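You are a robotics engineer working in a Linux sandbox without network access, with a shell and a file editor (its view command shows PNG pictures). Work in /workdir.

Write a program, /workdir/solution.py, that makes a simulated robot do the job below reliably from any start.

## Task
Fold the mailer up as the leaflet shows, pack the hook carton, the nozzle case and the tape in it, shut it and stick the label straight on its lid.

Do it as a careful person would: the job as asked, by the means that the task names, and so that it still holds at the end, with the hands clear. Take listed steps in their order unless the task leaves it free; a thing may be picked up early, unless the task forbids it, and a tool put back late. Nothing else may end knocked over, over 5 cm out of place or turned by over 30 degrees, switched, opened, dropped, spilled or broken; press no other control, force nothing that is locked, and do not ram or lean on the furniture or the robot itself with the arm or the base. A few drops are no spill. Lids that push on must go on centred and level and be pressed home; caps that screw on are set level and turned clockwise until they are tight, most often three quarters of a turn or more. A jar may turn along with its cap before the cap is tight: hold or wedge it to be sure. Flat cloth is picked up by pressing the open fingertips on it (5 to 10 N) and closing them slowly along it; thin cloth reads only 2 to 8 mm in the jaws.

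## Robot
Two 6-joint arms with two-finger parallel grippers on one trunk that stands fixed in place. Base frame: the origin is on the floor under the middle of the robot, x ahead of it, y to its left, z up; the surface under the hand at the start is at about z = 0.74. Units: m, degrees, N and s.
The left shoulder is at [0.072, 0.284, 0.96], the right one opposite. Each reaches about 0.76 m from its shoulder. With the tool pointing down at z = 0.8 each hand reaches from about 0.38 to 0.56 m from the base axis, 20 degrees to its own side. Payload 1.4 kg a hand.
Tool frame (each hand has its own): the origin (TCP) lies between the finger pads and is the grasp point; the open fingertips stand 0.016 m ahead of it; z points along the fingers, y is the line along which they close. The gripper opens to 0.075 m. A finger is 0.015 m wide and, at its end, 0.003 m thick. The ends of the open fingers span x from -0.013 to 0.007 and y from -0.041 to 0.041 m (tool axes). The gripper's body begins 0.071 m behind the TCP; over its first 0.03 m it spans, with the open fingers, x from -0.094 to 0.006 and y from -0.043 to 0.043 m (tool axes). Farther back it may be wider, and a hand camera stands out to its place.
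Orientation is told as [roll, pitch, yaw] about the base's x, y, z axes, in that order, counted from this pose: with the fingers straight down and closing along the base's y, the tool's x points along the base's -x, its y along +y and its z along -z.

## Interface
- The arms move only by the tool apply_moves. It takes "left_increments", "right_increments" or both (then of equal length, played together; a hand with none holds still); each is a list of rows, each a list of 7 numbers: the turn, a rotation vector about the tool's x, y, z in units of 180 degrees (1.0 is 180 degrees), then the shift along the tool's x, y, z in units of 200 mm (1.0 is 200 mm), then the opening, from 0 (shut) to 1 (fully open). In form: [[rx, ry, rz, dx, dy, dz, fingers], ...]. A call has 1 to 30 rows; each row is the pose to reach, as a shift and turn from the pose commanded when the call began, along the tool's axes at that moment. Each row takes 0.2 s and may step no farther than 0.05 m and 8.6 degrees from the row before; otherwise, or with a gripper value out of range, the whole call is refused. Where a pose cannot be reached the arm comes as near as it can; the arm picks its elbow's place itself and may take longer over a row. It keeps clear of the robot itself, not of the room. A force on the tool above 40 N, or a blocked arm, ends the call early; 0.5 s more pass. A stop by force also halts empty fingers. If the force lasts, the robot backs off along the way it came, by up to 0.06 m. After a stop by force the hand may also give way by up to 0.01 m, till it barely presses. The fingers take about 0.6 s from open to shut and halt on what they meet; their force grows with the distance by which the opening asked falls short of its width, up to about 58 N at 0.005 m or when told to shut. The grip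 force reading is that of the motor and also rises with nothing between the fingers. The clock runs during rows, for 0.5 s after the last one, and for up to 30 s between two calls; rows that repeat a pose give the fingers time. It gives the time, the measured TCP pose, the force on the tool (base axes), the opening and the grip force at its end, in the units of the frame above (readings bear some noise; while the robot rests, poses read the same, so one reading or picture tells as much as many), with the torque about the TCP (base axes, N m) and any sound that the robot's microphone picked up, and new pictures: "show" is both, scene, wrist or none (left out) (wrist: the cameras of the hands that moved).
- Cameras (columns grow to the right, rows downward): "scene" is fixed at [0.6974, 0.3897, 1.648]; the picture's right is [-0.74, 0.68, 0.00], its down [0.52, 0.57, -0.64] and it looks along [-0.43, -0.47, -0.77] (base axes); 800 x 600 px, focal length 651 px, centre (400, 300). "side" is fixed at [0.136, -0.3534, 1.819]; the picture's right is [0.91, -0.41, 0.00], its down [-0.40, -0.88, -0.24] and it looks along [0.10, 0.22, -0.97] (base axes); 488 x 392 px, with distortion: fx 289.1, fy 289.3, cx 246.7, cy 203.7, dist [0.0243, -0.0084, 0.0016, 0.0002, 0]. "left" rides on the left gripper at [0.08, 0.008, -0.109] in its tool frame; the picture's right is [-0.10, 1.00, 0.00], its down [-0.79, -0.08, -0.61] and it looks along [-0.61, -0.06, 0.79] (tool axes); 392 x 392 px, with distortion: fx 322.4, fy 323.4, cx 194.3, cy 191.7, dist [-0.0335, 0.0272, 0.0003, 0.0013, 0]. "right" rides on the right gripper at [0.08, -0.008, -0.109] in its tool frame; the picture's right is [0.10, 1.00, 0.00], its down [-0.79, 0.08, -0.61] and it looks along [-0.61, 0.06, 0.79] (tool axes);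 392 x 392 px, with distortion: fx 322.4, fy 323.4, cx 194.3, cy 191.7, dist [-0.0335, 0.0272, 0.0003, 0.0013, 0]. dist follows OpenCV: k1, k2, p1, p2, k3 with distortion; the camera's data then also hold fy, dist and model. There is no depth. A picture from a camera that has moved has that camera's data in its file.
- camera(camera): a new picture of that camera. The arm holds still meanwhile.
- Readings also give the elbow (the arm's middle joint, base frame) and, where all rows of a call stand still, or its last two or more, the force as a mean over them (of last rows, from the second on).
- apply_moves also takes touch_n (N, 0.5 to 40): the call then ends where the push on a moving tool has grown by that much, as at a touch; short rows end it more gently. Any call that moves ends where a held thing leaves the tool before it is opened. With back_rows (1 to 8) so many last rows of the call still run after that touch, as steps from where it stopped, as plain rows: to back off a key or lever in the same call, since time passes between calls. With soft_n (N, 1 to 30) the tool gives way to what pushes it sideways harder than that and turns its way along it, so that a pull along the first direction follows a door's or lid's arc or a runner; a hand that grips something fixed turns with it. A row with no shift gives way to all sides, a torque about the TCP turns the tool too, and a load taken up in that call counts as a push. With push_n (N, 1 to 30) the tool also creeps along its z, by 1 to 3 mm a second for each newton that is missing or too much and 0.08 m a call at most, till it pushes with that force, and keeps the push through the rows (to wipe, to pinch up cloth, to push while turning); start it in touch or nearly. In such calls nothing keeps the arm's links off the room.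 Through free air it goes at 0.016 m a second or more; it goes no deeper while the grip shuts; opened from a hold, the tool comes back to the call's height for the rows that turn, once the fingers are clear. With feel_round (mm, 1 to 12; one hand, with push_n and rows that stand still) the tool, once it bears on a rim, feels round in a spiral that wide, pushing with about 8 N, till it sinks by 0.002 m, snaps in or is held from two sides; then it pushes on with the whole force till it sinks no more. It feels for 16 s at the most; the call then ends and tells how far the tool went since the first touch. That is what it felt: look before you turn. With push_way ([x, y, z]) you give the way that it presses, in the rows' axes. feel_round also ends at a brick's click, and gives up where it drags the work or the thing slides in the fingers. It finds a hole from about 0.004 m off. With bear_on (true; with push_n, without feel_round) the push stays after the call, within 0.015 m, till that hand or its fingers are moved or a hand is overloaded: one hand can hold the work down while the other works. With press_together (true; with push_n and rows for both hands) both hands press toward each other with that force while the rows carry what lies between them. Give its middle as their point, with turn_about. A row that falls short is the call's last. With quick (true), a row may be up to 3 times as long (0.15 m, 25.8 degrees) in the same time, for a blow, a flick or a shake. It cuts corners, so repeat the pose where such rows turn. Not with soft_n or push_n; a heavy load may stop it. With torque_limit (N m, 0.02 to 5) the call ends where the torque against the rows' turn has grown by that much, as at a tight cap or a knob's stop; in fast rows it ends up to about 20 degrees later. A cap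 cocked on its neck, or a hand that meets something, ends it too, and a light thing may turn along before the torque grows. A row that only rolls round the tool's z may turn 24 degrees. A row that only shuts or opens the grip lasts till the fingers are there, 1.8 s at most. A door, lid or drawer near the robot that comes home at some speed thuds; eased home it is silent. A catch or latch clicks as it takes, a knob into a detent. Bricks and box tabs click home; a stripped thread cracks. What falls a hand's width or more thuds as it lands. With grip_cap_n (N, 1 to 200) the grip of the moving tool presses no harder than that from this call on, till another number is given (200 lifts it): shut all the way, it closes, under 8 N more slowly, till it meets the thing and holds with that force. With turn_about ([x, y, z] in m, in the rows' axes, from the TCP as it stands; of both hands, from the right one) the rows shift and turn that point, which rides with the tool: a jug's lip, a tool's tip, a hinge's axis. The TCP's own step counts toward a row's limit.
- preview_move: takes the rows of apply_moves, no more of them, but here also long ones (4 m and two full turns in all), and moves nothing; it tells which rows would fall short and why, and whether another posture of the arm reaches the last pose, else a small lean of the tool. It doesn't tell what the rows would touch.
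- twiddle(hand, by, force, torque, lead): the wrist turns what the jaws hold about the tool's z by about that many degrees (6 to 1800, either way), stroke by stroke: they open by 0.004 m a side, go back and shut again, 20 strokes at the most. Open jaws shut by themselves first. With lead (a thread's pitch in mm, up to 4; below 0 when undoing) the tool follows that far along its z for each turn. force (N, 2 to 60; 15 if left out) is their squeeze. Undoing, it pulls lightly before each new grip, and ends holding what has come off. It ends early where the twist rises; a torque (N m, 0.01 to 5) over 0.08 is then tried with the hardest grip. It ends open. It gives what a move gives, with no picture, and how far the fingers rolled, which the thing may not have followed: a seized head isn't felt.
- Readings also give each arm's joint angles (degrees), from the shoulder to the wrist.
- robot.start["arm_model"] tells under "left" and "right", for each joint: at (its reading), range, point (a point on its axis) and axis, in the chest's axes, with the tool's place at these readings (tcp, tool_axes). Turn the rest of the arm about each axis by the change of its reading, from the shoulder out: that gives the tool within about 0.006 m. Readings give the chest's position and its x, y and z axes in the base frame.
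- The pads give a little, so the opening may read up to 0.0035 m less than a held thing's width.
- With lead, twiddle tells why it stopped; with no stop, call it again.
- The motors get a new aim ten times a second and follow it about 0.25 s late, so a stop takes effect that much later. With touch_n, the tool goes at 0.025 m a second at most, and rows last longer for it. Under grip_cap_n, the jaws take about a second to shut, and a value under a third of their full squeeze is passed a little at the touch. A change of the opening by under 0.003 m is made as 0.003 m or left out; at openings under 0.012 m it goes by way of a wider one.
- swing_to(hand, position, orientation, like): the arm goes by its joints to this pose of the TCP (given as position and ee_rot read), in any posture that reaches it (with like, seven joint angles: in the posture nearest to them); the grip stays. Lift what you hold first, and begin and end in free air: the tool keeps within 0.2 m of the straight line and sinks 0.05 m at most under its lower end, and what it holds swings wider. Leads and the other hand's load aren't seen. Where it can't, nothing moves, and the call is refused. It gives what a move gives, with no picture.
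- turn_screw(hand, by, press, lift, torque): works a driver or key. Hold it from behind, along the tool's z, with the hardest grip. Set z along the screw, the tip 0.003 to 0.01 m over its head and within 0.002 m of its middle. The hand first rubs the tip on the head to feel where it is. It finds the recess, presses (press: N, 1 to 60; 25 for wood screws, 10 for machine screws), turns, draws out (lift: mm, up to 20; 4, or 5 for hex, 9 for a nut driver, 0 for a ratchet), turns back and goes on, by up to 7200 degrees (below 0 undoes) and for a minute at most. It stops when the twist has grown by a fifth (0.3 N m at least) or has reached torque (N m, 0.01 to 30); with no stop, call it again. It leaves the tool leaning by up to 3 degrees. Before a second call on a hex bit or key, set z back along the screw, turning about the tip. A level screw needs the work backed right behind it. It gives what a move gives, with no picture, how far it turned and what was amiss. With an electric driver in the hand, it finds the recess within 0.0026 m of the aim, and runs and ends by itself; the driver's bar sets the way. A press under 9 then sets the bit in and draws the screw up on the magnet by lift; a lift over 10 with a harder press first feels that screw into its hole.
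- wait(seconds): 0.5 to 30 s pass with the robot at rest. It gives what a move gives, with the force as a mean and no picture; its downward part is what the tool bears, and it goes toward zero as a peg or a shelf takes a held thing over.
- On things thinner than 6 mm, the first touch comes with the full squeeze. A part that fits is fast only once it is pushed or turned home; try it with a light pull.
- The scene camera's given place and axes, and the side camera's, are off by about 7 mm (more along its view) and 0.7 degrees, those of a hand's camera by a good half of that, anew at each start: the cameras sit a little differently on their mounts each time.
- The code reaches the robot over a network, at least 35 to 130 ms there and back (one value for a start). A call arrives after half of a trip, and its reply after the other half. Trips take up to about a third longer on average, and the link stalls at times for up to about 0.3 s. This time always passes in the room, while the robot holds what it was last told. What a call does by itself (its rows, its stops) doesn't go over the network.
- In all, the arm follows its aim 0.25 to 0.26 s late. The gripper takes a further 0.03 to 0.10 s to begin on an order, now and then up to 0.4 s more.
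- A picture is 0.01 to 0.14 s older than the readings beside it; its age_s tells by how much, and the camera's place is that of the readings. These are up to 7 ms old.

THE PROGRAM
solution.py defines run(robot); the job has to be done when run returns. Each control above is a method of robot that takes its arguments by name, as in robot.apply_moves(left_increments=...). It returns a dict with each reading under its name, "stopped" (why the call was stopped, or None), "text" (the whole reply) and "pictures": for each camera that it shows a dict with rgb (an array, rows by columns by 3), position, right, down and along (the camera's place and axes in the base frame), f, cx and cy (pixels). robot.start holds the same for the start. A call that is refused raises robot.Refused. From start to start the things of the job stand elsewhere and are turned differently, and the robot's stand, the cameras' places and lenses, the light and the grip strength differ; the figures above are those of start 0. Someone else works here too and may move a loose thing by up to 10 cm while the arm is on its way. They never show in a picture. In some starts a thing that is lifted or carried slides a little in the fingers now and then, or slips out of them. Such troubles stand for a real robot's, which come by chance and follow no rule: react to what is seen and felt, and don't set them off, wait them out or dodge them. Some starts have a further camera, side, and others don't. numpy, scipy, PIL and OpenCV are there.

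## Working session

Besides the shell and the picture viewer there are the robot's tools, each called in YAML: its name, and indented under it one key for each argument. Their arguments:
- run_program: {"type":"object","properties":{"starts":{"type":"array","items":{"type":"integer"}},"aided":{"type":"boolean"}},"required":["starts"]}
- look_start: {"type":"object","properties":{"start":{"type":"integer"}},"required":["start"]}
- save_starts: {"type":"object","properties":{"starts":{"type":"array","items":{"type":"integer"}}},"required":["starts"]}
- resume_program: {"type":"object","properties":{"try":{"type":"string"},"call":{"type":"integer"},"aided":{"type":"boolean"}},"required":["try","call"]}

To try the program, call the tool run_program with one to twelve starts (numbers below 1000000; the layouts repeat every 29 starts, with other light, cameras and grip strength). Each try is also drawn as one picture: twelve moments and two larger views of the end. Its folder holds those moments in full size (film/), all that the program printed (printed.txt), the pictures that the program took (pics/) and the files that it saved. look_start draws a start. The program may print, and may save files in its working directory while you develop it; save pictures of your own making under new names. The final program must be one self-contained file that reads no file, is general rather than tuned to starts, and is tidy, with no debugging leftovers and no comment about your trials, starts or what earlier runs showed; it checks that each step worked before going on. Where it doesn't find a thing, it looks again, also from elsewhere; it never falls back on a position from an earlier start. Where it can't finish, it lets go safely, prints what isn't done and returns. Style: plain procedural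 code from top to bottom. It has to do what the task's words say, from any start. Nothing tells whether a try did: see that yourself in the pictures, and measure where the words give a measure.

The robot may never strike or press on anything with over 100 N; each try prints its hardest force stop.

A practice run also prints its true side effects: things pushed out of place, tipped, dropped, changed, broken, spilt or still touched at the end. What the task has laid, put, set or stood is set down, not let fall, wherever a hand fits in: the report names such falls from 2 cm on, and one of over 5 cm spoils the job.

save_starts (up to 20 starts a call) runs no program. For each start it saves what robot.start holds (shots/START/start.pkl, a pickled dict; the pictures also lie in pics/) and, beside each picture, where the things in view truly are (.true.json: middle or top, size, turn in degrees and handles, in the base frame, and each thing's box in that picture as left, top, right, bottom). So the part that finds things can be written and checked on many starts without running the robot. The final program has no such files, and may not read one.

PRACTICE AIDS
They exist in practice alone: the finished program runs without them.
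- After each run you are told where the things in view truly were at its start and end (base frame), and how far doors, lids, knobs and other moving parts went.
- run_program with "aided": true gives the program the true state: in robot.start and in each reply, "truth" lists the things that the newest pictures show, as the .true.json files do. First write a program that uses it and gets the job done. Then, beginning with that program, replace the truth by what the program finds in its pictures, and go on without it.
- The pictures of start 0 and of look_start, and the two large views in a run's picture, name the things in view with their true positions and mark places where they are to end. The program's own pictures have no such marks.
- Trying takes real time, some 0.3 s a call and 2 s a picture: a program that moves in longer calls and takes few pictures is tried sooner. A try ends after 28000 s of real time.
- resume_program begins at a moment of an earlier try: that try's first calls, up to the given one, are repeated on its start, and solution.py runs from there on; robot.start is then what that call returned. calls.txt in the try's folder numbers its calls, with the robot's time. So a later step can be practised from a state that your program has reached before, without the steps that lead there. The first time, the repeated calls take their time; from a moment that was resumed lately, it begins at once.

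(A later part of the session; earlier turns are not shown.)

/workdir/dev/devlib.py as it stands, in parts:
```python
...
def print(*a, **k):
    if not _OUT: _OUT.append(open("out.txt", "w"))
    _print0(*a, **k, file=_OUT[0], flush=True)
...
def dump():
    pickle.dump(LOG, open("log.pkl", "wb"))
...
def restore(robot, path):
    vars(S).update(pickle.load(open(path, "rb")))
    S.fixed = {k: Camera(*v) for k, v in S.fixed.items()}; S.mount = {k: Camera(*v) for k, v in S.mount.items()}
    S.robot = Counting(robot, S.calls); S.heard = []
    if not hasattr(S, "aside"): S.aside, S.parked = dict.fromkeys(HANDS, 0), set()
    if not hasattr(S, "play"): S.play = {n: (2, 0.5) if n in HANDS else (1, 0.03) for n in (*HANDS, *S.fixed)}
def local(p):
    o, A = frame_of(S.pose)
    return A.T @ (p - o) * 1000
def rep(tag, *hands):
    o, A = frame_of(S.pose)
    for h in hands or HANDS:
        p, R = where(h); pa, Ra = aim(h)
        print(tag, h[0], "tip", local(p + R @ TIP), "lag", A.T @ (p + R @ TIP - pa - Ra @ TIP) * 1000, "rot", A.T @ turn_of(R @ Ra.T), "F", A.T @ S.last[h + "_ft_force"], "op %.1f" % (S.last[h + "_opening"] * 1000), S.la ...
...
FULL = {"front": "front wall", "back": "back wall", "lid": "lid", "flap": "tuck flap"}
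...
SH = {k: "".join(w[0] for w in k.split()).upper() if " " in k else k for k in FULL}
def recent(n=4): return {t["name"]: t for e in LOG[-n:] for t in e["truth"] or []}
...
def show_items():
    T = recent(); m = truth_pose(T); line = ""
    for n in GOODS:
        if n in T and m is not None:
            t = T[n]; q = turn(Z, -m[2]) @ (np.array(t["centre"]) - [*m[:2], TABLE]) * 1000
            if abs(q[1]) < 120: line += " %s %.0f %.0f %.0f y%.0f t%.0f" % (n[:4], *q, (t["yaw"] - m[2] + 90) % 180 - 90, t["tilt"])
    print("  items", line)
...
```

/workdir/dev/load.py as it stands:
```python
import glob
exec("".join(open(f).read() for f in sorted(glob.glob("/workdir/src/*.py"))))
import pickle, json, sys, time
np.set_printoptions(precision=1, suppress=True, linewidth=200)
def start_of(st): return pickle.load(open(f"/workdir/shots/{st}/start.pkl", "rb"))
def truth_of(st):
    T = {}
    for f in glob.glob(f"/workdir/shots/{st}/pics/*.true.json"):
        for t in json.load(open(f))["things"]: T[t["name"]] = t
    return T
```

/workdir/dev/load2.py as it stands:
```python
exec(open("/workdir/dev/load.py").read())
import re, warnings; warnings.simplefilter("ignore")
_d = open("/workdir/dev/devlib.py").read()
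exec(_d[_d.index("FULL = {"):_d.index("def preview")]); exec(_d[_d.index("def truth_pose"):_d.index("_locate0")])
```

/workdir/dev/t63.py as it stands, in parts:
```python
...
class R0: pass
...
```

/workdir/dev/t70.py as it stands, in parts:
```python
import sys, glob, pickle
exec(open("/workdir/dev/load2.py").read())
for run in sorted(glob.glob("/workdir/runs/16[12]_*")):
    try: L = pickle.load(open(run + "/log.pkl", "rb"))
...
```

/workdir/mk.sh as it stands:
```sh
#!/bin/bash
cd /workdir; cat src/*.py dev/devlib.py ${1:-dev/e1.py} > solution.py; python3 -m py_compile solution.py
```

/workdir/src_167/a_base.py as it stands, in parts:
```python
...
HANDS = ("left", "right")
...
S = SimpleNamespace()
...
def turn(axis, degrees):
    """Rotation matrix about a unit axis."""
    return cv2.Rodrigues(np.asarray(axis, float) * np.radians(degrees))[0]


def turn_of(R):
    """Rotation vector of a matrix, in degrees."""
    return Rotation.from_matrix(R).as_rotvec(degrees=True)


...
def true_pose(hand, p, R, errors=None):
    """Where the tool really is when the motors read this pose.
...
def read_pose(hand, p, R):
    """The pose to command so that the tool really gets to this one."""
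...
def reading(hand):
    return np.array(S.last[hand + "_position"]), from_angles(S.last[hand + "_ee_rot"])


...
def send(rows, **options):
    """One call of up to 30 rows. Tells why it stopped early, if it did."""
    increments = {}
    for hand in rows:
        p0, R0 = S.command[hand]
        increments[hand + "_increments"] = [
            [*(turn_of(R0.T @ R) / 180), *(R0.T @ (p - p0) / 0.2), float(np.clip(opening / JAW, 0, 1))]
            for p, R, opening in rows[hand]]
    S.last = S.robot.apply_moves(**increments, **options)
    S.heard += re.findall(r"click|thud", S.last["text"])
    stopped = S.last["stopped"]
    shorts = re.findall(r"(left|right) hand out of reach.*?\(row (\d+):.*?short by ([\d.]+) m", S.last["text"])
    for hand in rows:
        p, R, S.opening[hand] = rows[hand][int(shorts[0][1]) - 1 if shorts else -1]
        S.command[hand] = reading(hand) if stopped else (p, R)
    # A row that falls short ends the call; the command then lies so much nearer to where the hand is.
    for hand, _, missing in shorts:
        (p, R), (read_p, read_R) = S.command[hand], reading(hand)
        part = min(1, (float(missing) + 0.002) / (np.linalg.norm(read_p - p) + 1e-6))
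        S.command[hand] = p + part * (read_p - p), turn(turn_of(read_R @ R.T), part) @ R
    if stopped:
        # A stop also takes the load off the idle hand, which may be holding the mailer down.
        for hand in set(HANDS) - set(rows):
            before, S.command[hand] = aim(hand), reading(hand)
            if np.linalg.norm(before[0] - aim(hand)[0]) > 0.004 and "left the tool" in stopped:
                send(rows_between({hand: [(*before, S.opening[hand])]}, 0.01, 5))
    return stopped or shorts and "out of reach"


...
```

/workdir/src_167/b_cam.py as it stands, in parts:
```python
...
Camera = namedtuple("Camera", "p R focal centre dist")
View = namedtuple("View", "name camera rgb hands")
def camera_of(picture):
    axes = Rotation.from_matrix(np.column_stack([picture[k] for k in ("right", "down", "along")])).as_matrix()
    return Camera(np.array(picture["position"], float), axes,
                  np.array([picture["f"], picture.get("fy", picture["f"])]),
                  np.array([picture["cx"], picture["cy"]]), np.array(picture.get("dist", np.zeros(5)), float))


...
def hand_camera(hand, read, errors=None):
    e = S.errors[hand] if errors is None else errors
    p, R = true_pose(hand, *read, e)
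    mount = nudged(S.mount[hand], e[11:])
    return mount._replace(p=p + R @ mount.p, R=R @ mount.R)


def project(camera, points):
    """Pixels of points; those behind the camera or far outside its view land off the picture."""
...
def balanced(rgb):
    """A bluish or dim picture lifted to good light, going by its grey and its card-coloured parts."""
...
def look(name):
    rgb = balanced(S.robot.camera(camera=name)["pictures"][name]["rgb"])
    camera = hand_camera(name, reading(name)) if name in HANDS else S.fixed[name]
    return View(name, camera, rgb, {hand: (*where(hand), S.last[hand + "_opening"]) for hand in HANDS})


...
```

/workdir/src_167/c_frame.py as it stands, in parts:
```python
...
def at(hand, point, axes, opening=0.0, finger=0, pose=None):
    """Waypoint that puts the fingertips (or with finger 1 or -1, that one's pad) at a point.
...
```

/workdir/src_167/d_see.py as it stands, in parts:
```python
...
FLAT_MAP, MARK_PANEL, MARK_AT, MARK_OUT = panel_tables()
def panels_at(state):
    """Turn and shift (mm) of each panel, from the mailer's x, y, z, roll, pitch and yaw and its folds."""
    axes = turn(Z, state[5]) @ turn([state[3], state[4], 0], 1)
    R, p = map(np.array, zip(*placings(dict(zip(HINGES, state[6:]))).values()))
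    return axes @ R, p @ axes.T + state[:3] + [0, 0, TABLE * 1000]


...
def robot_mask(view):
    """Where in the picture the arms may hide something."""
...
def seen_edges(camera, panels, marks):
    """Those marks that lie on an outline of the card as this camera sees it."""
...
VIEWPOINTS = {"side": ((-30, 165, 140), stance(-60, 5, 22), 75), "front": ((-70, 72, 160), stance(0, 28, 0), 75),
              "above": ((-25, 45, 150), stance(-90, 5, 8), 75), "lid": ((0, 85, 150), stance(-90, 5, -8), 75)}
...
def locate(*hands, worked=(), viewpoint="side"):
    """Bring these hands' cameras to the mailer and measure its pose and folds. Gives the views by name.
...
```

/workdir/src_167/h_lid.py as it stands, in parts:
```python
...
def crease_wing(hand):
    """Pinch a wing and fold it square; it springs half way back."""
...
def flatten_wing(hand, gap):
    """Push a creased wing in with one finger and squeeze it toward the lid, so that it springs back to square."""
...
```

run_program:
  starts: [214,221]
  aided: true

```text
start 214: the program ran to its end; ended at 245 s after 192 calls; force stops 0; side effects: order box front is still touched; picture: runs/168_start214/film.png
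truly, at the start (base frame, m): mailer middle [0.293, 0.022, 0.741], turned -94.0 degrees; hook carton middle [0.491, -0.251, 0.752], turned -42.0 degrees; mailer inside top [0.297, 0.022, 0.743], turned -94.0 degrees; nozzle case middle [0.433, -0.307, 0.752], turned -52.0 degrees; tape middle [0.376, -0.363, 0.752], turned 134.0 degrees; label middle [0.305, 0.425, 0.815], turned -92.0 degrees; mailer right inner wall middle [0.278, -0.174, 0.741], turned to 0.0 degrees (shut 90.0, open 0.0); mailer right wall top middle [0.281, -0.139, 0.741], turned to 0.0 degrees (shut 90.0, open 0.0); mailer front wall middle [0.207, 0.029, 0.741], turned to 0.0 degrees (shut 90.0, open 0.0); mailer left front ear middle [0.217, 0.142, 0.741], turned to -0.0 degrees (shut 90.0, open 0.0); mailer left outer wall middle [0.303, 0.148, 0.741], turned to -0.0 degrees (shut 90.0, open 0.0); mailer right outer wall middle [0.283, -0.103, 0.741], turned to -0.0 degrees (shut 90.0, open 0.0); mailer right back ear middle [0.369, -0.098, 0.741], turned to 0.0 degrees (shut 90.0, open 0.0); order tray middle [0.433, -0.307, 0.746], turned -46.0 degrees; mailer left wall top middle [0.306, 0.184, 0.741], turned to 0.0 degrees (shut 90.0, open 0.0); mailer back wall middle [0.38, 0.016, 0.741], turned to -0.0 degrees (shut 90.0, open 0.0)
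truly, at the end (base frame, m): mailer middle [0.373, 0.097, 0.745], turned -78.0 degrees; hook carton middle [0.491, -0.251, 0.752], turned -42.0 degrees; mailer inside top [0.377, 0.098, 0.746], turned -78.0 degrees; nozzle case middle [0.433, -0.307, 0.752], turned -52.0 degrees; tape middle [0.376, -0.363, 0.752], turned 134.0 degrees; label middle [0.305, 0.425, 0.815], turned -92.0 degrees; mailer left front ear middle [0.296, 0.197, 0.779], turned to 1.0 degrees (shut 90.0, open 0.0); mailer front wall middle [0.319, 0.085, 0.78], turned to 85.9 degrees (shut 90.0, open 0.0); mailer left outer wall middle [0.346, 0.22, 0.746], turned to 0.7 degrees (shut 90.0, open 0.0); mailer left wall top middle [0.338, 0.255, 0.746], turned to 0.2 degrees (shut 90.0, open 0.0); mailer left back ear middle [0.412, 0.222, 0.772], turned to -1.1 degrees (shut 90.0, open 0.0); mailer right front ear middle [0.348, -0.024, 0.778], turned to 9.7 degrees (shut 90.0, open 0.0); mailer back wall middle [0.437, 0.111, 0.773], turned to 72.3 degrees (shut 90.0, open 0.0); mailer left inner wall middle [0.331, 0.29, 0.747], turned to 0.1 degrees (shut 90.0, open 0.0); mailer right inner wall middle [0.415, -0.095, 0.744], turned to -0.0 degrees (shut 90.0, open 0.0); mailer right wall top middle [0.407, -0.061, 0.744], turned to -0.0 degrees (shut 90.0, open 0.0)
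truly, parts that move: mailer right inner wall turns from 90 (shut) to 0 (open) degrees: 0 at the start, 0 to 0 on the way, -0 at the end; mailer right wall top turns from 90 (shut) to 0 (open) degrees: 0 at the start, 0 to 0 on the way, -0 at the end; mailer front wall turns from 90 (shut) to 0 (open) degrees: 0 at the start, -0.3 to 112.2 on the way, 85.9 at the end; mailer left front ear turns from 90 (shut) to 0 (open) degrees: -0 at the start, -0 to 1.3 on the way, 1 at the end; mailer left outer wall turns from 90 (shut) to 0 (open) degrees: -0 at the start, -0 to 0.7 on the way, 0.7 at the end; mailer right outer wall turns from 90 (shut) to 0 (open) degrees: -0 at the start, -0.2 to 0.8 on the way, 0.4 at the end; mailer right back ear turns from 90 (shut) to 0 (open) degrees: 0 at the start, -10.7 to 49 on the way, 4.1 at the end; mailer left wall top turns from 90 (shut) to 0 (open) degrees: 0 at the start, 0 to 0.2 on the way, 0.2 at the end
1 192;

start 221: the program ran to its end; ended at 307 s after 216 calls; force stops 0; side effects: order box front is still touched; picture: runs/168_start221/film.png
truly, at the start (base frame, m): mailer middle [0.365, 0.036, 0.741], turned -95.0 degrees; hook carton middle [0.368, -0.311, 0.752], turned 99.0 degrees; mailer inside top [0.369, 0.036, 0.743], turned -95.0 degrees; nozzle case middle [0.447, -0.304, 0.752], turned 89.0 degrees; tape middle [0.527, -0.296, 0.752], turned -85.0 degrees; label middle [0.45, 0.412, 0.815], turned -84.0 degrees; mailer front wall middle [0.279, 0.043, 0.741], turned to 0.0 degrees (shut 90.0, open 0.0); mailer left front ear middle [0.29, 0.156, 0.741], turned to -0.0 degrees (shut 90.0, open 0.0); mailer right front ear middle [0.271, -0.07, 0.741], turned to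 -0.0 degrees (shut 90.0, open 0.0); mailer left outer wall middle [0.375, 0.161, 0.741], turned to -0.0 degrees (shut 90.0, open 0.0); mailer right outer wall middle [0.354, -0.09, 0.741], turned to -0.0 degrees (shut 90.0, open 0.0); mailer left wall top middle [0.378, 0.197, 0.741], turned to 0.0 degrees (shut 90.0, open 0.0); mailer back wall middle [0.451, 0.029, 0.741], turned to -0.0 degrees (shut 90.0, open 0.0); mailer right wall top middle [0.351, -0.125, 0.741], turned to 0.0 degrees (shut 90.0, open 0.0); mailer left back ear middle [0.459, 0.142, 0.741], turned to 0.0 degrees (shut 90.0, open 0.0); mailer left inner wall middle [0.381, 0.232, 0.741], turned to 0.0 degrees (shut 90.0, open 0.0)
truly, at the end (base frame, m): mailer middle [0.39, 0.045, 0.745], turned -82.0 degrees; hook carton middle [0.368, -0.311, 0.752], turned 99.0 degrees; mailer inside top [0.394, 0.046, 0.747], turned -82.0 degrees; nozzle case middle [0.447, -0.304, 0.752], turned 89.0 degrees; tape middle [0.527, -0.296, 0.752], turned -85.0 degrees; label middle [0.45, 0.412, 0.815], turned -84.0 degrees; mailer left front ear middle [0.321, 0.15, 0.781], turned to 1.1 degrees (shut 90.0, open 0.0); mailer front wall middle [0.336, 0.037, 0.78], turned to 86.8 degrees (shut 90.0, open 0.0); mailer left outer wall middle [0.372, 0.17, 0.748], turned to 0.7 degrees (shut 90.0, open 0.0); mailer left wall top middle [0.368, 0.206, 0.749], turned to 0.9 degrees (shut 90.0, open 0.0); mailer left back ear middle [0.439, 0.166, 0.773], turned to -1.2 degrees (shut 90.0, open 0.0); mailer right front ear middle [0.356, -0.074, 0.777], turned to 11.2 degrees (shut 90.0, open 0.0); mailer back wall middle [0.454, 0.054, 0.773], turned to 72.3 degrees (shut 90.0, open 0.0); mailer left inner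 wall middle [0.363, 0.24, 0.75], turned to -0.0 degrees (shut 90.0, open 0.0); mailer right inner wall middle [0.416, -0.15, 0.744], turned to 0.0 degrees (shut 90.0, open 0.0); mailer right wall top middle [0.412, -0.115, 0.744], turned to 0.0 degrees (shut 90.0, open 0.0)
truly, parts that move: mailer front wall turns from 90 (shut) to 0 (open) degrees: 0 at the start, -0.2 to 113 on the way, 86.8 at the end; mailer left front ear turns from 90 (shut) to 0 (open) degrees: -0 at the start, -0 to 1.4 on the way, 1.1 at the end; mailer right front ear turns from 90 (shut) to 0 (open) degrees: -0 at the start, -0 to 45.4 on the way, 11.2 at the end; mailer left outer wall turns from 90 (shut) to 0 (open) degrees: -0 at the start, -0 to 0.7 on the way, 0.7 at the end; mailer right outer wall turns from 90 (shut) to 0 (open) degrees: -0 at the start, -0 to 0.9 on the way, 0.9 at the end; mailer left wall top turns from 90 (shut) to 0 (open) degrees: 0 at the start, 0 to 1 on the way, 0.9 at the end; mailer back wall turns from 90 (shut) to 0 (open) degrees: -0 at the start, -0.1 to 139.1 on the way, 72.3 at the end; mailer right wall top turns from 90 (shut) to 0 (open) degrees: 0 at the start, 0 to 0 on the way, 0 at the end
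1 216;
```

```bash
cd /workdir; cat runs/167_start214/pics/628_left.json; echo; grep -n "def hand_camera" -A10 src/b_cam.py; grep -n "def look" -A10 src/b_cam.py; grep -n "def camera_of" -A8 src/b_cam.py; ls runs/167_start214/pics | grep scene.png | tail -16 | tr '\n' ' '
```

```text
{"position": [0.2327, 0.105, 0.9742], "right": [0.1398, 0.9828, 0.1206], "down": [0.4588, -0.1722, 0.8717], "along": [0.8775, -0.0665, -0.475], "f": 322.4, "cx": 194.3, "cy": 191.7, "fy": 323.4, "dist": [-0.0335, 0.0272, 0.0003, 0.0013, 0], "model": "radial", "age_s": 0.138}
19:def hand_camera(hand, read, errors=None):
20-    e = S.errors[hand] if errors is None else errors
21-    p, R = true_pose(hand, *read, e)
22-    mount = nudged(S.mount[hand], e[11:])
23-    return mount._replace(p=p + R @ mount.p, R=R @ mount.R)
24-
25-
26-def project(camera, points):
27-    """Pixels of points; those behind the camera or far outside its view land off the picture."""
28-    local = (points - camera.p) @ camera.R
29-    depth = np.maximum(local[..., 2], 1e-3)
48:def look(name):
49-    rgb = balanced(S.robot.camera(camera=name)["pictures"][name]["rgb"])
50-    camera = hand_camera(name, reading(name)) if name in HANDS else S.fixed[name]
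51-    return View(name, camera, rgb, {hand: (*where(hand), S.last[hand + "_opening"]) for hand in HANDS})
52-
53-
54-def top_view(view, centre, z, half, cell):
55-    """The picture laid onto a level plane: rows run along x, columns along y. Also where it has data."""
56-    steps = np.arange(-round(half / cell), round(half / cell) + 1) * cell
57-    x, y = np.meshgrid(centre[0] + steps, centre[1] + steps, indexing="ij")
58-    pixels = project(view.camera, np.stack([x, y, np.full_like(x, z)], -1)).astype(np.float32)
7:def camera_of(picture):
8-    axes = Rotation.from_matrix(np.column_stack([picture[k] for k in ("right", "down", "along")])).as_matrix()
9-    return Camera(np.array(picture["position"], float), axes,
10-                  np.array([picture["f"], picture.get("fy", picture["f"])]),
11-                  np.array([picture["cx"], picture["cy"]]), np.array(picture.get("dist", np.zeros(5)), float))
12-
13-
14-def nudged(camera, change):
15-    """The camera shifted (mm) and turned (degrees) along its parent's axes."""
497_scene.png 509_scene.png 518_scene.png 526_scene.png 541_scene.png 554_scene.png 564_scene.png 576_scene.png 586_scene.png 604_scene.png 616_scene.png 626_scene.png 641_scene.png 668_scene.png 673_scene.png 694_scene.png 
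```

```bash
cd /workdir && cat > dev/replay.py <<'E'
exec(open("/workdir/dev/load2.py").read())
def setup(ck):
    vars(S).update(pickle.load(open("/workdir/runs/" + ck, "rb")))
    S.fixed = {k: Camera(*v) for k, v in S.fixed.items()}; S.mount = {k: Camera(*v) for k, v in S.mount.items()}
def views_at(run, n, ops):
    d = "/workdir/runs/%s/pics/" % run; names = [*S.fixed, *HANDS]; read = {}
    for h in HANDS:
        k = n + names.index(h)
        c = camera_of(json.load(open(d + "%03d_%s.json" % (k, h)))); R = c.R @ S.mount[h].R.T; read[h] = (c.p - R @ S.mount[h].p, R)
    hands = {h: (*true_pose(h, *read[h]), o / 1000) for h, o in zip(HANDS, ops)}
    return [View(nm, hand_camera(nm, read[nm]) if nm in HANDS else S.fixed[nm], balanced(cv2.imread(d + "%03d_%s.png" % (n + i, nm))[..., ::-1]), hands) for i, nm in enumerate(names)]
def overlay(views, state, size=400):
    ims = []
    for v in views:
        c = np.r_[state[:2] / 1000, 0.82]; q = project(v.camera, c); r = v.camera.focal[0] * 0.18 / np.linalg.norm(c - v.camera.p)
        if v.name in HANDS: q, r = np.array([196, 196.]), -196
        k = size / 2 / r; M = np.array([[k, 0, size / 2 - q[0] * k], [0, k, size / 2 - q[1] * k]])
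        im = np.uint8(np.clip(v.rgb[..., ::-1], 0, 255)).copy(); im[robot_mask(v)] //= 2
        im = cv2.warpAffine(im, M, (size, size), flags=cv2.INTER_CUBIC)
        e = seen_edges(v.camera, panels_at(state), np.arange(len(MARK_AT)))
        for p, f in zip(e.pixels, e.free): cv2.circle(im, np.int32(M @ [*p, 1]).tolist(), 1, (0, 0, 255) if f else (255, 0, 0), -1)
        ims.append(im)
    return np.hstack(ims)
E
grep -n "LOCKED\|S.locked" src/*.py; cat > dev/t71.py <<'E'
exec(open("/workdir/dev/replay.py").read())
setup("168_start214/ck_1.pkl")
ref = pickle.load(open("/workdir/runs/162_start197/ck_4.pkl", "rb")); S.folds, S.locked = ref["folds"], ref["locked"]
print(S.folds, S.locked)
S.pose = np.array([0.45, -0.04, 0]); rows = []
travel = lambda *a, **k: None
for n, ops, worked, pose in ((541, (9, 75), {}, None), (554, (9, 75), {"flap": 76, "lid": -5}, None), (564, (9, 75), {}, (0.405, 0.02, 0)), (576, (9, 75), {"right wing": 50}, None), (586, (9, 75), {"right wing": 83}, None),
                             (604, (75, 9), {}, (0.405, 0, 0)), (616, (75, 9), {"left wing": 50}, None), (626, (75, 9), {"left wing": 83}, None), (641, (75, 75), {"flap": 76}, (0.42, -0.02, -17))):
    V = views_at("167_start214", n, ops); D = {v.name: v for v in V}; look = D.get
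    if ops[1] == 75 or 1:
        h = "right" if ops[1] == 75 else "left"; p, R = V[0].hands[h][:2]; p0, R0, _ = at(h, *VIEWPOINTS["front"], pose=np.zeros(3))
        yaw = turn_of(R @ R0.T)[2]; bel = np.r_[(p - turn(Z, yaw) @ p0)[:2], yaw]
        if pose or n == 541: S.pose = bel
    locate(worked=worked)
    print(n, "believed before", bel * [1000, 1000, 1], "fit", S.state[:6], "share %.2f" % S.share, {k: round(S.folds[k]) for k in ("back", "lid", "flap", "left wing", "right wing")})
    if n >= 604: rows.append(overlay(V, S.state, 330))
cv2.imwrite("/workdir/v/a.png", np.vstack(rows))
E
python dev/t71.py
```

```text
src/a_base.py:281:    S.folds, S.locked, S.parked, S.mount = dict.fromkeys(HINGES, 0.0), set(), set(), {}
src/d_see.py:221:    doubt = np.r_[10, 10, 0.7, 1, 1, 4, [0.1 if hinge in S.locked else 8 if hinge in worked else
src/f_sides.py:83:LOCKED_SIDE = {"outer": 89.6, "top": 81, "inner": 98.5, "front ear": 89.5, "back ear": 89.5}
src/f_sides.py:197:            locked = {hand + " " + panel: angle for panel, angle in LOCKED_SIDE.items()}
src/f_sides.py:199:            return S.locked.update(locked)
src/h_lid.py:184:    S.locked.update(SHUT)
{'front': np.float64(90.27573366793797), 'back': np.float64(88.42793832032797), 'lid': np.float64(0.7831641077509143), 'flap': np.float64(-1.2842082513283795), 'left front ear': np.float64(89.49957285124277), 'left back ear': np.float64(89.49903967979361), 'left wing': np.float64(1.4439042266095237), 'left outer': np.float64(89.58340822440466), 'left top': np.float64(81.00035710186152), 'left inner': np.float64(98.49936822534198), 'right front ear': np.float64(89.5014651419372), 'right back ear': np.float64(89.49997305828022), 'right wing': np.float64(-16.660814064218496), 'right outer': np.float64(89.68453360939435), 'right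 top': np.float64(80.99613770113905), 'right inner': np.float64(98.49633753993777)} {'right top', 'left back ear', 'left inner', 'right outer', 'right back ear', 'right front ear', 'right inner', 'left top', 'left outer', 'left front ear'}
541 believed before [454.6   4.4  -0.6] fit [447.2   7.6   0.4  -0.4  -0.4  -0.9] share 0.90 {'back': 88, 'lid': 2, 'flap': -2, 'left wing': 1, 'right wing': -15}
554 believed before [451.8   2.9  -1.5] fit [443.4   7.8  -0.2  -0.4  -0.9  -0.3] share 0.93 {'back': 88, 'lid': -12, 'flap': 76, 'left wing': 1, 'right wing': -14}
564 believed before [409.2   5.5  -0.6] fit [404.5  11.1  -0.2  -0.4  -1.1  -0.7] share 0.93 {'back': 88, 'lid': -13, 'flap': 77, 'left wing': 1, 'right wing': -13}
576 believed before [407.6   6.8  -0.7] fit [407.6  12.3  -0.3  -0.3  -1.1   0.6] share 0.95 {'back': 87, 'lid': -13, 'flap': 77, 'left wing': 1, 'right wing': 50}
586 believed before [411.1   8.2   0.6] fit [407.   12.7  -0.   -0.7  -1.4   0.5] share 0.94 {'back': 86, 'lid': -15, 'flap': 77, 'left wing': 1, 'right wing': 85}
604 believed before [403.8   8.3  -0.2] fit [428.4   3.8   0.3   2.   -0.7  -0.5] share 0.96 {'back': 88, 'lid': -17, 'flap': 77, 'left wing': 1, 'right wing': 85}
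616 believed before [428.5   2.5  -0.6] fit [429.6   3.    0.4   1.9  -1.1  -0.2] share 0.97 {'back': 89, 'lid': -19, 'flap': 78, 'left wing': 50, 'right wing': 85}
626 believed before [429.5   1.7  -0.7] fit [425.8   0.8  -0.4   1.1   2.4  -0.4] share 0.89 {'back': 98, 'lid': -17, 'flap': 80, 'left wing': 89, 'right wing': 85}
wide search, share 0.38
641 believed before [422.4 -24.1 -17.5] fit [452.3 -33.9   0.1   0.    0.1 -17.8] share 0.98 {'back': 92, 'lid': -7, 'flap': 80, 'left wing': 58, 'right wing': 85}
```

View /workdir/v/a.png

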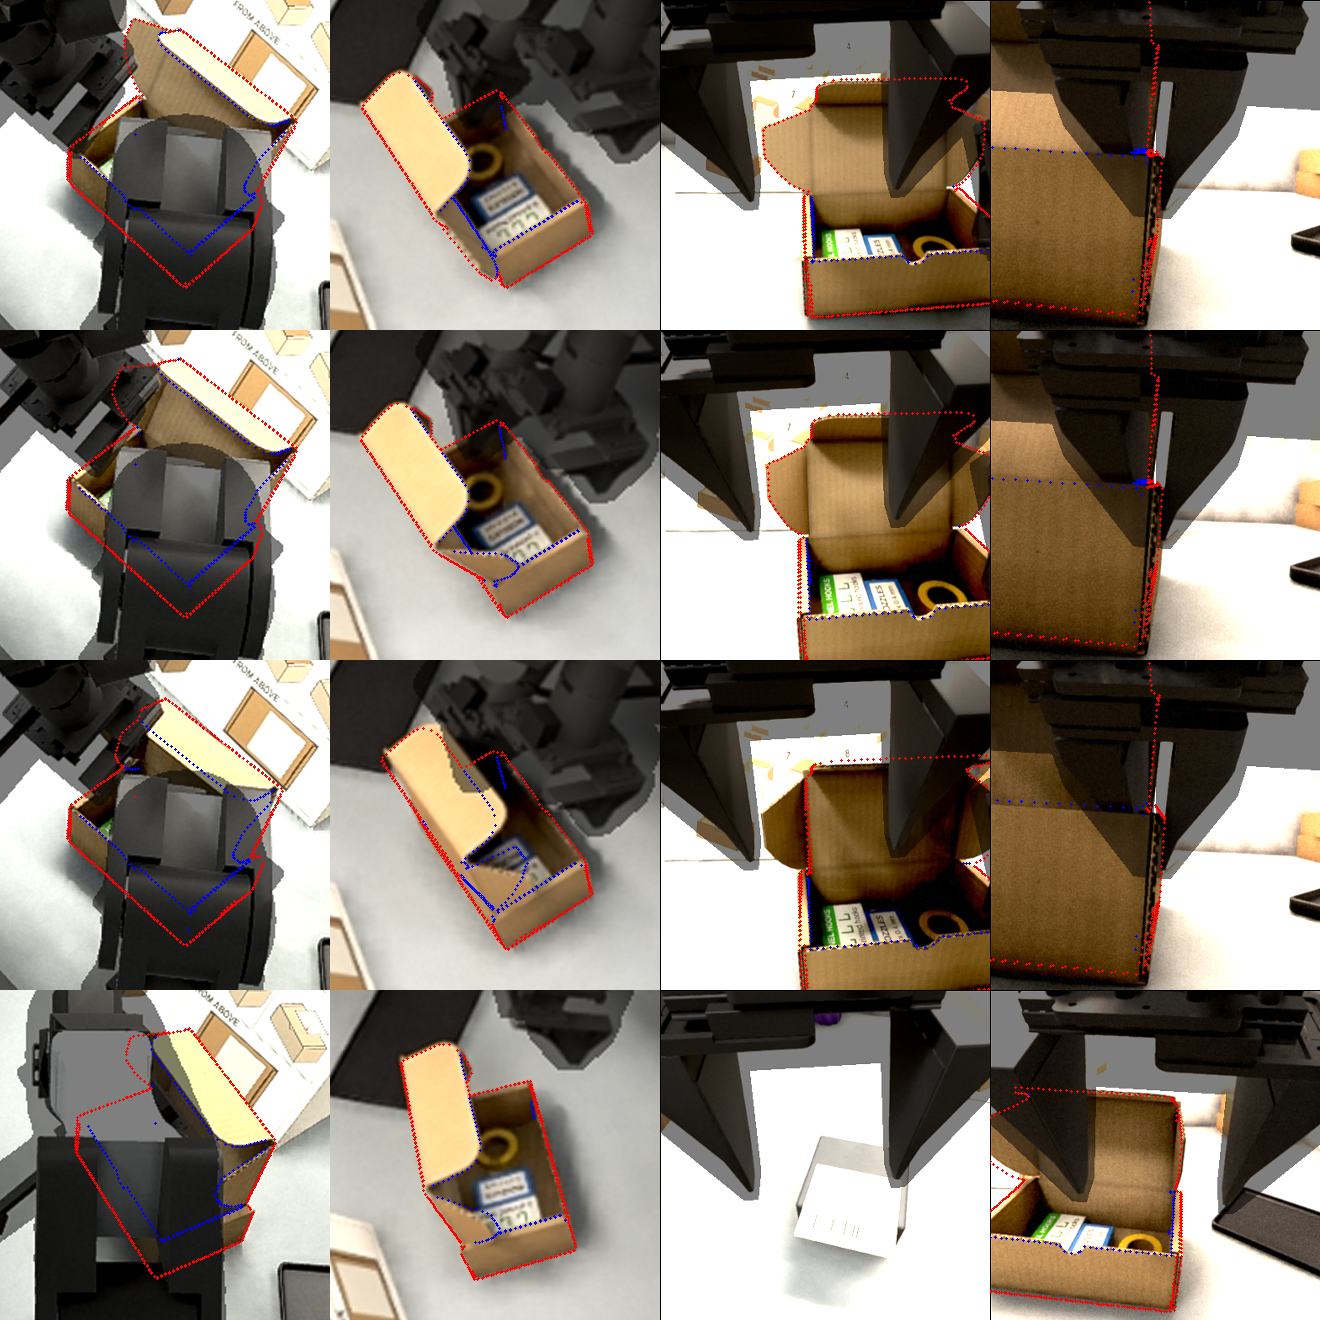

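```bash
cd /workdir && sed -n 550,596p runs/167_start214/calls.txt | sed 's/apply_moves//' | tr '\n' ';'; grep -h "^fold_wing:3\|^close:" runs/16[12]_*/out.txt | grep -v "close:9" | awk '{print $1,$7,$8,$9,$10}' | tr '\n' ';' | cut -c1-2500; cat > dev/t72.py <<'E'
exec(open("/workdir/dev/replay.py").read())
setup("168_start221/ck_1.pkl")
ref = pickle.load(open("/workdir/runs/162_start197/ck_4.pkl", "rb")); S.folds, S.locked = ref["folds"], ref["locked"]
rows = []
for n, ops, worked, pose in ((522, (9, 75), {}, 1), (535, (9, 75), {"flap": 76, "lid": -5}, None), (545, (9, 75), {}, 1), (557, (9, 75), {"right wing": 50}, None), (567, (9, 75), {"right wing": 83}, None),
                             (585, (75, 9), {}, 1), (622, (75, 75), {"flap": 76, "left wing": 83}, 1)):
    V = views_at("167_start221", n, ops); D = {v.name: v for v in V}; look = D.get
    h = "right" if ops[1] == 75 else "left"; p, R = V[0].hands[h][:2]; p0, R0, _ = at(h, *VIEWPOINTS["front"], pose=np.zeros(3))
    yaw = turn_of(R @ R0.T)[2]; bel = np.r_[(p - turn(Z, yaw) @ p0)[:2], yaw]
    if pose: S.pose = bel
    locate(worked=worked)
    print(n, "believed before", bel * [1000, 1000, 1], "fit", S.state[:6], "share %.2f" % S.share, {k: round(S.folds[k]) for k in ("back", "lid", "flap", "left wing", "right wing")})
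E
echo; python dev/t72.py
```

```text
550 718.7 s ;551 722.5 s ;552 722.5 s camera;553 722.6 s camera;554 722.7 s camera;555 722.7 s camera;556 724.7 s ;557 725.9 s ;558 727.0 s ;559 728.6 s ;560 729.6 s ;561 731.0 s ;562 731.8 s ;563 733.5 s ;564 734.3 s ;565 735.1 s ;566 735.8 s ;567 736.6 s ;568 738.3 s ;569 739.9 s ;570 739.9 s camera;571 740.0 s camera;572 740.1 s camera;573 740.1 s camera;574 744.5 s ;575 745.7 s ;576 747.4 s ;577 752.2 s ;578 754.3 s ;579 755.6 s ;580 756.6 s ;581 758.8 s ;582 758.8 s camera;583 758.9 s camera;584 759.0 s camera;585 759.0 s camera;586 763.9 s ;587 764.9 s ;588 767.1 s ;589 769.0 s ;590 770.8 s ;591 774.7 s ;592 774.8 s camera;593 774.9 s camera;594 774.9 s camera;595 775.0 s camera;596 778.0 s ;fold_wing:3 moved 1 0 0;fold_wing:3 moved -0 0 0;close:6 moved 3 8 1;fold_wing:3 moved -2 -1 -0;fold_wing:3 moved -1 -2 0;close:6 moved 6 -2 0;fold_wing:3 moved 0 2 0;fold_wing:3 moved 3 -4 0;close:6 moved 7 7 -1;fold_wing:3 moved -2 -1 0;fold_wing:3 moved -10 -1 0;close:6 moved 4 -4 0;fold_wing:3 moved -3 4 -1;fold_wing:3 moved 2 -0 1;close:6 moved 4 1 1;fold_wing:3 moved 2 2 -1;fold_wing:3 moved 2 -1 0;close:6 moved -2 -0 1;fold_wing:3 moved 2 5 0;fold_wing:3 moved 4 -0 0;close:6 moved -1 -0 1;fold_wing:3 moved 8 -0 -1;fold_wing:3 moved 8 2 -1;close:6 moved 16 -2 -1;fold_wing:3 moved 0 -2 -0;fold_wing:3 moved -3 1 1;close:6 moved 2 -3 0;fold_wing:3 moved 1 3 -0;fold_wing:3 moved -3 2 1;close:6 moved 6 0 0;fold_wing:3 moved -0 2 -1;fold_wing:3 moved 3 13 0;close:6 moved 7 -3 -2;fold_wing:3 moved 5 -3 -1;fold_wing:3 moved 3 -3 -0;close:6 moved 4 2 0;fold_wing:3 moved -1 1 0;fold_wing:3 moved -1 -4 1;close:6 moved 2 4 1;fold_wing:3 moved -6 -1 0;fold_wing:3 moved -4 -1 1;close:6 moved 4 3 1;fold_wing:3 moved -2 -1 -0;fold_wing:3 moved -4 6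 1;close:6 moved -2 6 1;fold_wing:3 moved 4 0 -0;fold_wing:3 moved -6 -3 1;close:6 moved -2 1 1;fold_wing:3 moved 6 -2 0;fold_wing:3 moved -6 3 0;close:6 moved 2 2 1;fold_wing:3 moved 1 1 -0;fold_wing:3 moved -0 -0 -0;close:6 moved -2 0 1;fold_wing:3 moved 1 0 0;fold_wing:3 moved 0 1 0;close:6 moved 1 4 0;fold_wing:3 moved 4 4 -1;fold_wing:3 moved 1 -0 1;close:6 moved 5 -3 1;fold_wing:3 moved -2 -3 -1;fold_wing:3 moved -14 -4 -0;close:6 moved 1 -3 1;

522 believed before [448.1  10.2  -0.1] fit [446.5   9.4  -0.4   0.2  -0.4  -1. ] share 0.98 {'back': 88, 'lid': 1, 'flap': -1, 'left wing': 1, 'right wing': -16}
535 believed before [447.2   9.8  -1.1] fit [446.1   9.6  -0.3   0.1  -0.1  -1.2] share 0.98 {'back': 89, 'lid': -4, 'flap': 76, 'left wing': 1, 'right wing': -15}
545 believed before [404.3   9.6  -0.4] fit [407.4  10.3  -0.2   0.    0.1  -0.4] share 0.98 {'back': 89, 'lid': -5, 'flap': 75, 'left wing': 2, 'right wing': -15}
557 believed before [405.1   9.3  -0.4] fit [406.    9.7  -0.1  -0.   -0.1  -1.2] share 0.97 {'back': 89, 'lid': -4, 'flap': 76, 'left wing': 2, 'right wing': 50}
567 believed before [405.7   9.9  -1.1] fit [407.6  11.3  -0.2   0.1   0.2  -0.2] share 0.98 {'back': 89, 'lid': -4, 'flap': 75, 'left wing': 2, 'right wing': 91}
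585 believed before [404.1   9.7  -0.4] fit [404.7   8.7  -0.3   0.3  -0.    0.2] share 0.98 {'back': 89, 'lid': -4, 'flap': 75, 'left wing': 1, 'right wing': 91}
622 believed before [418.6 -20.8 -17.1] fit [419.6 -19.4  -0.1   0.6   0.2 -17.2] share 0.99 {'back': 90, 'lid': -5, 'flap': 75, 'left wing': 85, 'right wing': 91}
```

```bash
cd /workdir && cat > dev/e7.py <<'E'
def slow(hand):
    global send
    plain = send
    def send(rows, **kw):
        for k in range(0, len(rows[hand]), 3):
            r = plain({hand: rows[hand][k:k + 3]}, **kw)
            S.tag = "c%d" % S.robot.n; look("side"); look(hand); T = recent(2); m = T.get("mailer")
            print("   ", " ".join("%s=%.0f" % (SH[k], T["mailer " + FULL[k]]["now"]) for k in ("back", "lid", hand + " wing") if "mailer " + FULL[k] in T), m and (local(np.array(m["centre"])), m["tilt"]), end=" "); show_items(); rep("      ", hand)
            if r: return r
    return plain
def run(robot):
    global send
    pos = robot.camera(camera="scene")["pictures"]["scene"]["position"]
    st = 221 if abs(pos[1] - 1.255) < 0.05 else 214
    restore(robot, "/workdir/runs/168_start%d/ck_1.pkl" % st)
    ref = pickle.load(open("/workdir/runs/162_start197/ck_4.pkl", "rb")); S.folds, S.locked = ref["folds"], ref["locked"]
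    S.last = robot.wait(seconds=0.5); S.parked = set()
    S.command = {h: reading(h) for h in HANDS}; S.opening = {h: S.last[h + "_opening"] for h in HANDS}
    hand = "right" if st == 221 else "left"
    S.pose = np.array([0.405, 0.01, 0]) if st == 221 else np.array([0.4284, 0.0038, -0.5])
    S.command[hand] = read_pose(hand, *at(hand, *VIEWPOINTS["front"])[:2])
    S.folds.update({"flap": 76, "lid": -5} if st == 221 else {"flap": 77, "lid": -18, "left wing": 50, "right wing": 85})
    try:
        locate(); rep("begin"); show_items()
        _t = travel
        def tr(goals): 
            _t(goals); slow(hand)
        globals()["travel"] = tr
        crease_wing(hand) if st == 221 else flatten_wing(hand, 11)
    finally: dump()
E
./mk.sh dev/e7.py
```

```text
(no output)
```

resume_program:
  try: "167_start214"
  call: 585
  aided: true

```text
start 214: the program ran to its end; ended at 776 s after 35 calls; force stops 0; side effects: order box right side is still touched; order box right inner is still touched; picture: runs/169_start214/film.png
truly, at the start (base frame, m): mailer middle [0.293, 0.022, 0.741], turned -94.0 degrees; hook carton middle [0.491, -0.251, 0.752], turned -42.0 degrees; mailer inside top [0.297, 0.022, 0.743], turned -94.0 degrees; nozzle case middle [0.433, -0.307, 0.752], turned -52.0 degrees; tape middle [0.376, -0.363, 0.752], turned 134.0 degrees; label middle [0.305, 0.425, 0.815], turned -92.0 degrees; mailer right inner wall middle [0.278, -0.174, 0.741], turned to 0.0 degrees (shut 90.0, open 0.0); mailer right wall top middle [0.281, -0.139, 0.741], turned to 0.0 degrees (shut 90.0, open 0.0); mailer front wall middle [0.207, 0.029, 0.741], turned to 0.0 degrees (shut 90.0, open 0.0); mailer left front ear middle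 [0.217, 0.142, 0.741], turned to -0.0 degrees (shut 90.0, open 0.0); mailer left outer wall middle [0.303, 0.148, 0.741], turned to -0.0 degrees (shut 90.0, open 0.0); mailer right outer wall middle [0.283, -0.103, 0.741], turned to -0.0 degrees (shut 90.0, open 0.0); mailer right back ear middle [0.369, -0.098, 0.741], turned to 0.0 degrees (shut 90.0, open 0.0); order tray middle [0.433, -0.307, 0.746], turned -46.0 degrees; mailer left wall top middle [0.306, 0.184, 0.741], turned to 0.0 degrees (shut 90.0, open 0.0); mailer back wall middle [0.38, 0.016, 0.741], turned to -0.0 degrees (shut 90.0, open 0.0)
truly, at the end (base frame, m): mailer middle [0.422, 0.016, 0.744], turned -87.0 degrees; hook carton middle [0.43, 0.065, 0.755], turned 3.0 degrees; mailer inside top [0.426, 0.016, 0.746], turned -87.0 degrees; nozzle case middle [0.426, 0.021, 0.754], turned 3.0 degrees; tape middle [0.426, -0.036, 0.752], turned 147.0 degrees; label middle [0.305, 0.425, 0.815], turned -92.0 degrees; mailer right front ear middle [0.396, -0.076, 0.773], turned to 89.5 degrees (shut 90.0, open 0.0); mailer right wall top middle [0.426, -0.076, 0.807], turned to 83.2 degrees (shut 90.0, open 0.0); mailer right inner wall middle [0.426, -0.071, 0.776], turned to 97.2 degrees (shut 90.0, open 0.0); mailer right outer wall middle [0.426, -0.078, 0.774], turned to 89.7 degrees (shut 90.0, open 0.0); mailer left lid wing middle [0.454, 0.112, 0.864], turned to 48.4 degrees (shut 90.0, open 0.0); mailer right lid wing middle [0.456, -0.07, 0.86], turned to 83.1 degrees (shut 90.0, open 0.0); mailer left wall top middle [0.418, 0.105, 0.812], turned to 82.8 degrees (shut 90.0, open 0.0); mailer front wall middle [0.368, 0.013, 0.776], turned to 89.6 degrees (shut 90.0, open 0.0);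 mailer left outer wall middle [0.418, 0.109, 0.779], turned to 89.6 degrees (shut 90.0, open 0.0); mailer left inner wall middle [0.418, 0.102, 0.78], turned to 96.5 degrees (shut 90.0, open 0.0)
truly, parts that move: mailer right inner wall turns from 90 (shut) to 0 (open) degrees: 0 at the start, 0 to 108.8 on the way, 97.2 at the end; mailer right wall top turns from 90 (shut) to 0 (open) degrees: 0 at the start, 0 to 99 on the way, 83.2 at the end; mailer front wall turns from 90 (shut) to 0 (open) degrees: 0 at the start, -0.5 to 111.7 on the way, 89.6 at the end; mailer left front ear turns from 90 (shut) to 0 (open) degrees: -0 at the start, -0 to 140.4 on the way, 89.5 at the end; mailer left outer wall turns from 90 (shut) to 0 (open) degrees: -0 at the start, -0 to 90.3 on the way, 89.6 at the end; mailer right outer wall turns from 90 (shut) to 0 (open) degrees: -0 at the start, -0.5 to 92.4 on the way, 89.7 at the end; mailer right back ear turns from 90 (shut) to 0 (open) degrees: 0 at the start, -9.9 to 137.7 on the way, 89.5 at the end; mailer left wall top turns from 90 (shut) to 0 (open) degrees: 0 at the start, 0 to 98.8 on the way, 82.8 at the end
```

```bash
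cd /workdir; cat runs/169*/out.txt | cut -c1-200
```

```text
run:13 c196 t760 (430 3 -0) moved 1 -1 0 err [ 0.7 -0.7  0.3] tilt 2.2 sh 0.97 
begin l tip [-70.2  72.  161. ] lag [ 0.7 -1.4  1. ] rot [-0.4 -0.1 -0. ] F [-1.8  2.1 -1. ] op 74.9 
begin r tip [-16.9 -94.5  38.8] lag [-0.  0.  0.] rot [0. 0. 0.] F [-1.2  1.6 15.8] op 8.6 
  items  hook 9 48 16 y0 t2 nozz 3 4 14 y0 t2 tape 1 -53 12 y-35 t2
ROOM left [-1]
    back=90 LW=48 (array([-6.8, 14.1,  5. ]), 2)   items  hook 10 49 16 y0 t2 nozz 4 5 14 y0 t2 tape 2 -52 12 y-35 t2
       l tip [ 65.3 142.6 114.6] lag [ 0.2  0.6 -0.1] rot [-0.3 -0.5 -0.1] F [-5.9 -1.5  0.8] op 34.1 
    LW=48 (array([-6.8, 14.1,  5. ]), 2)   items  hook 10 49 16 y0 t2 nozz 4 5 14 y0 t2 tape 2 -52 12 y-35 t2
       l tip [ 65.3 107.3 113.9] lag [ 0.2  0.2 -0.8] rot [-0.4 -0.  -0.1] F [-6.2 -2.   0.5] op 34.1 
    lid=-4 LW=57 (array([-5.8, 13.1,  7. ]), 3)   items  hook 10 49 19 y-0 t3 nozz 4 5 17 y-0 t3 tape 2 -52 13 y-35 t3
       l tip [ 68.8  78.7 113.2] lag [ 5.5  2.7 -2.2] rot [ 0.1 -1.6 -0. ] F [ 7.3  5.3 -0.4] op 30.9 
    lid=3 LW=49 (array([-4.8, 12.1,  6. ]), 3)   items  hook 10 48 18 y-0 t3 nozz 3 3 16 y-0 t3 tape 1 -53 13 y-35 t3
       l tip [ 69.   62.1 112.3] lag [ 8.6  3.1 -4.2] rot [ 0.8 -3.   0.2] F [ 8.9  2.9 -0.8] op 27.8 
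    lid=-6 LW=49 (array([-4.8, 12.1,  5. ]), 2)   items  hook 10 49 17 y-0 t2 nozz 3 4 15 y-0 t2 tape 1 -52 13 y-35 t2
       l tip [ 69.9  59.4 112.1] lag [ 1.6  1.4 -1.4] rot [ 0.7 -0.7  0. ] F [-4.  -0.6  1.3] op 10.7 
    lid=-6 LW=48 (array([-4.8, 12.1,  5. ]), 2)   items  hook 10 49 17 y-0 t2 nozz 3 4 15 y-0 t2 tape 1 -52 13 y-35 t2
       l tip [ 69.9  59.4 112.1] lag [ 1.6  1.4 -1.4] rot [ 0.7 -0.7  0. ] F [-3.2 -0.6  0.9] op 10.7 
    lid=-6 LW=48 (array([-4.8, 12.1,  5. ]), 2)   items  hook 10 48 16 y-0 t2 nozz 3 4 15 y-0 t2 tape 1 -52 13 y-35 t2
       l tip [ 70.   59.3 112.1] lag [ 1.6  1.3 -1.4] rot [ 0.7 -0.7  0. ] F [-2.8 -0.5 -0.1] op 10.7 
squeezed FW=89.6 LIW=96.5 LLW=48.5 LOW=89.6 LWT=82.8 L=-6.4 RFE=89.5 RIW=97.2 RLW=83.1 ROW=89.7 RWT=83.2
     l tip [ 70.   59.3 112.1] lag [ 1.6  1.3 -1.4] rot [ 0.7 -0.7  0. ] F [-2.8 -0.5 -0.1] op 10.7 
    lid=-0 LW=48 (array([-7.8, 13.1,  4. ]), 2)   items  hook 10 48 15 y0 t2 nozz 3 5 14 y0 t2 tape 2 -53 13 y-37 t2
       l tip [ 62.2  86.6 116. ] lag [ 2.  -0.2 -0.5] rot [ 0.3 -0.8  0. ] F [-3.1 -0.5  1.5] op 35.6 
    LW=48 (array([-7.8, 13.1,  4. ]), 2)   items  hook 10 48 15 y0 t2 nozz 3 5 14 y0 t2 tape 1 -52 12 y-36 t2
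       l tip [ 62.3 123.5 116.2] lag [ 0.  -1.5  0.5] rot [-0.2  0.  -0. ] F [-4.2 -0.8  0.3] op 35.6 
```

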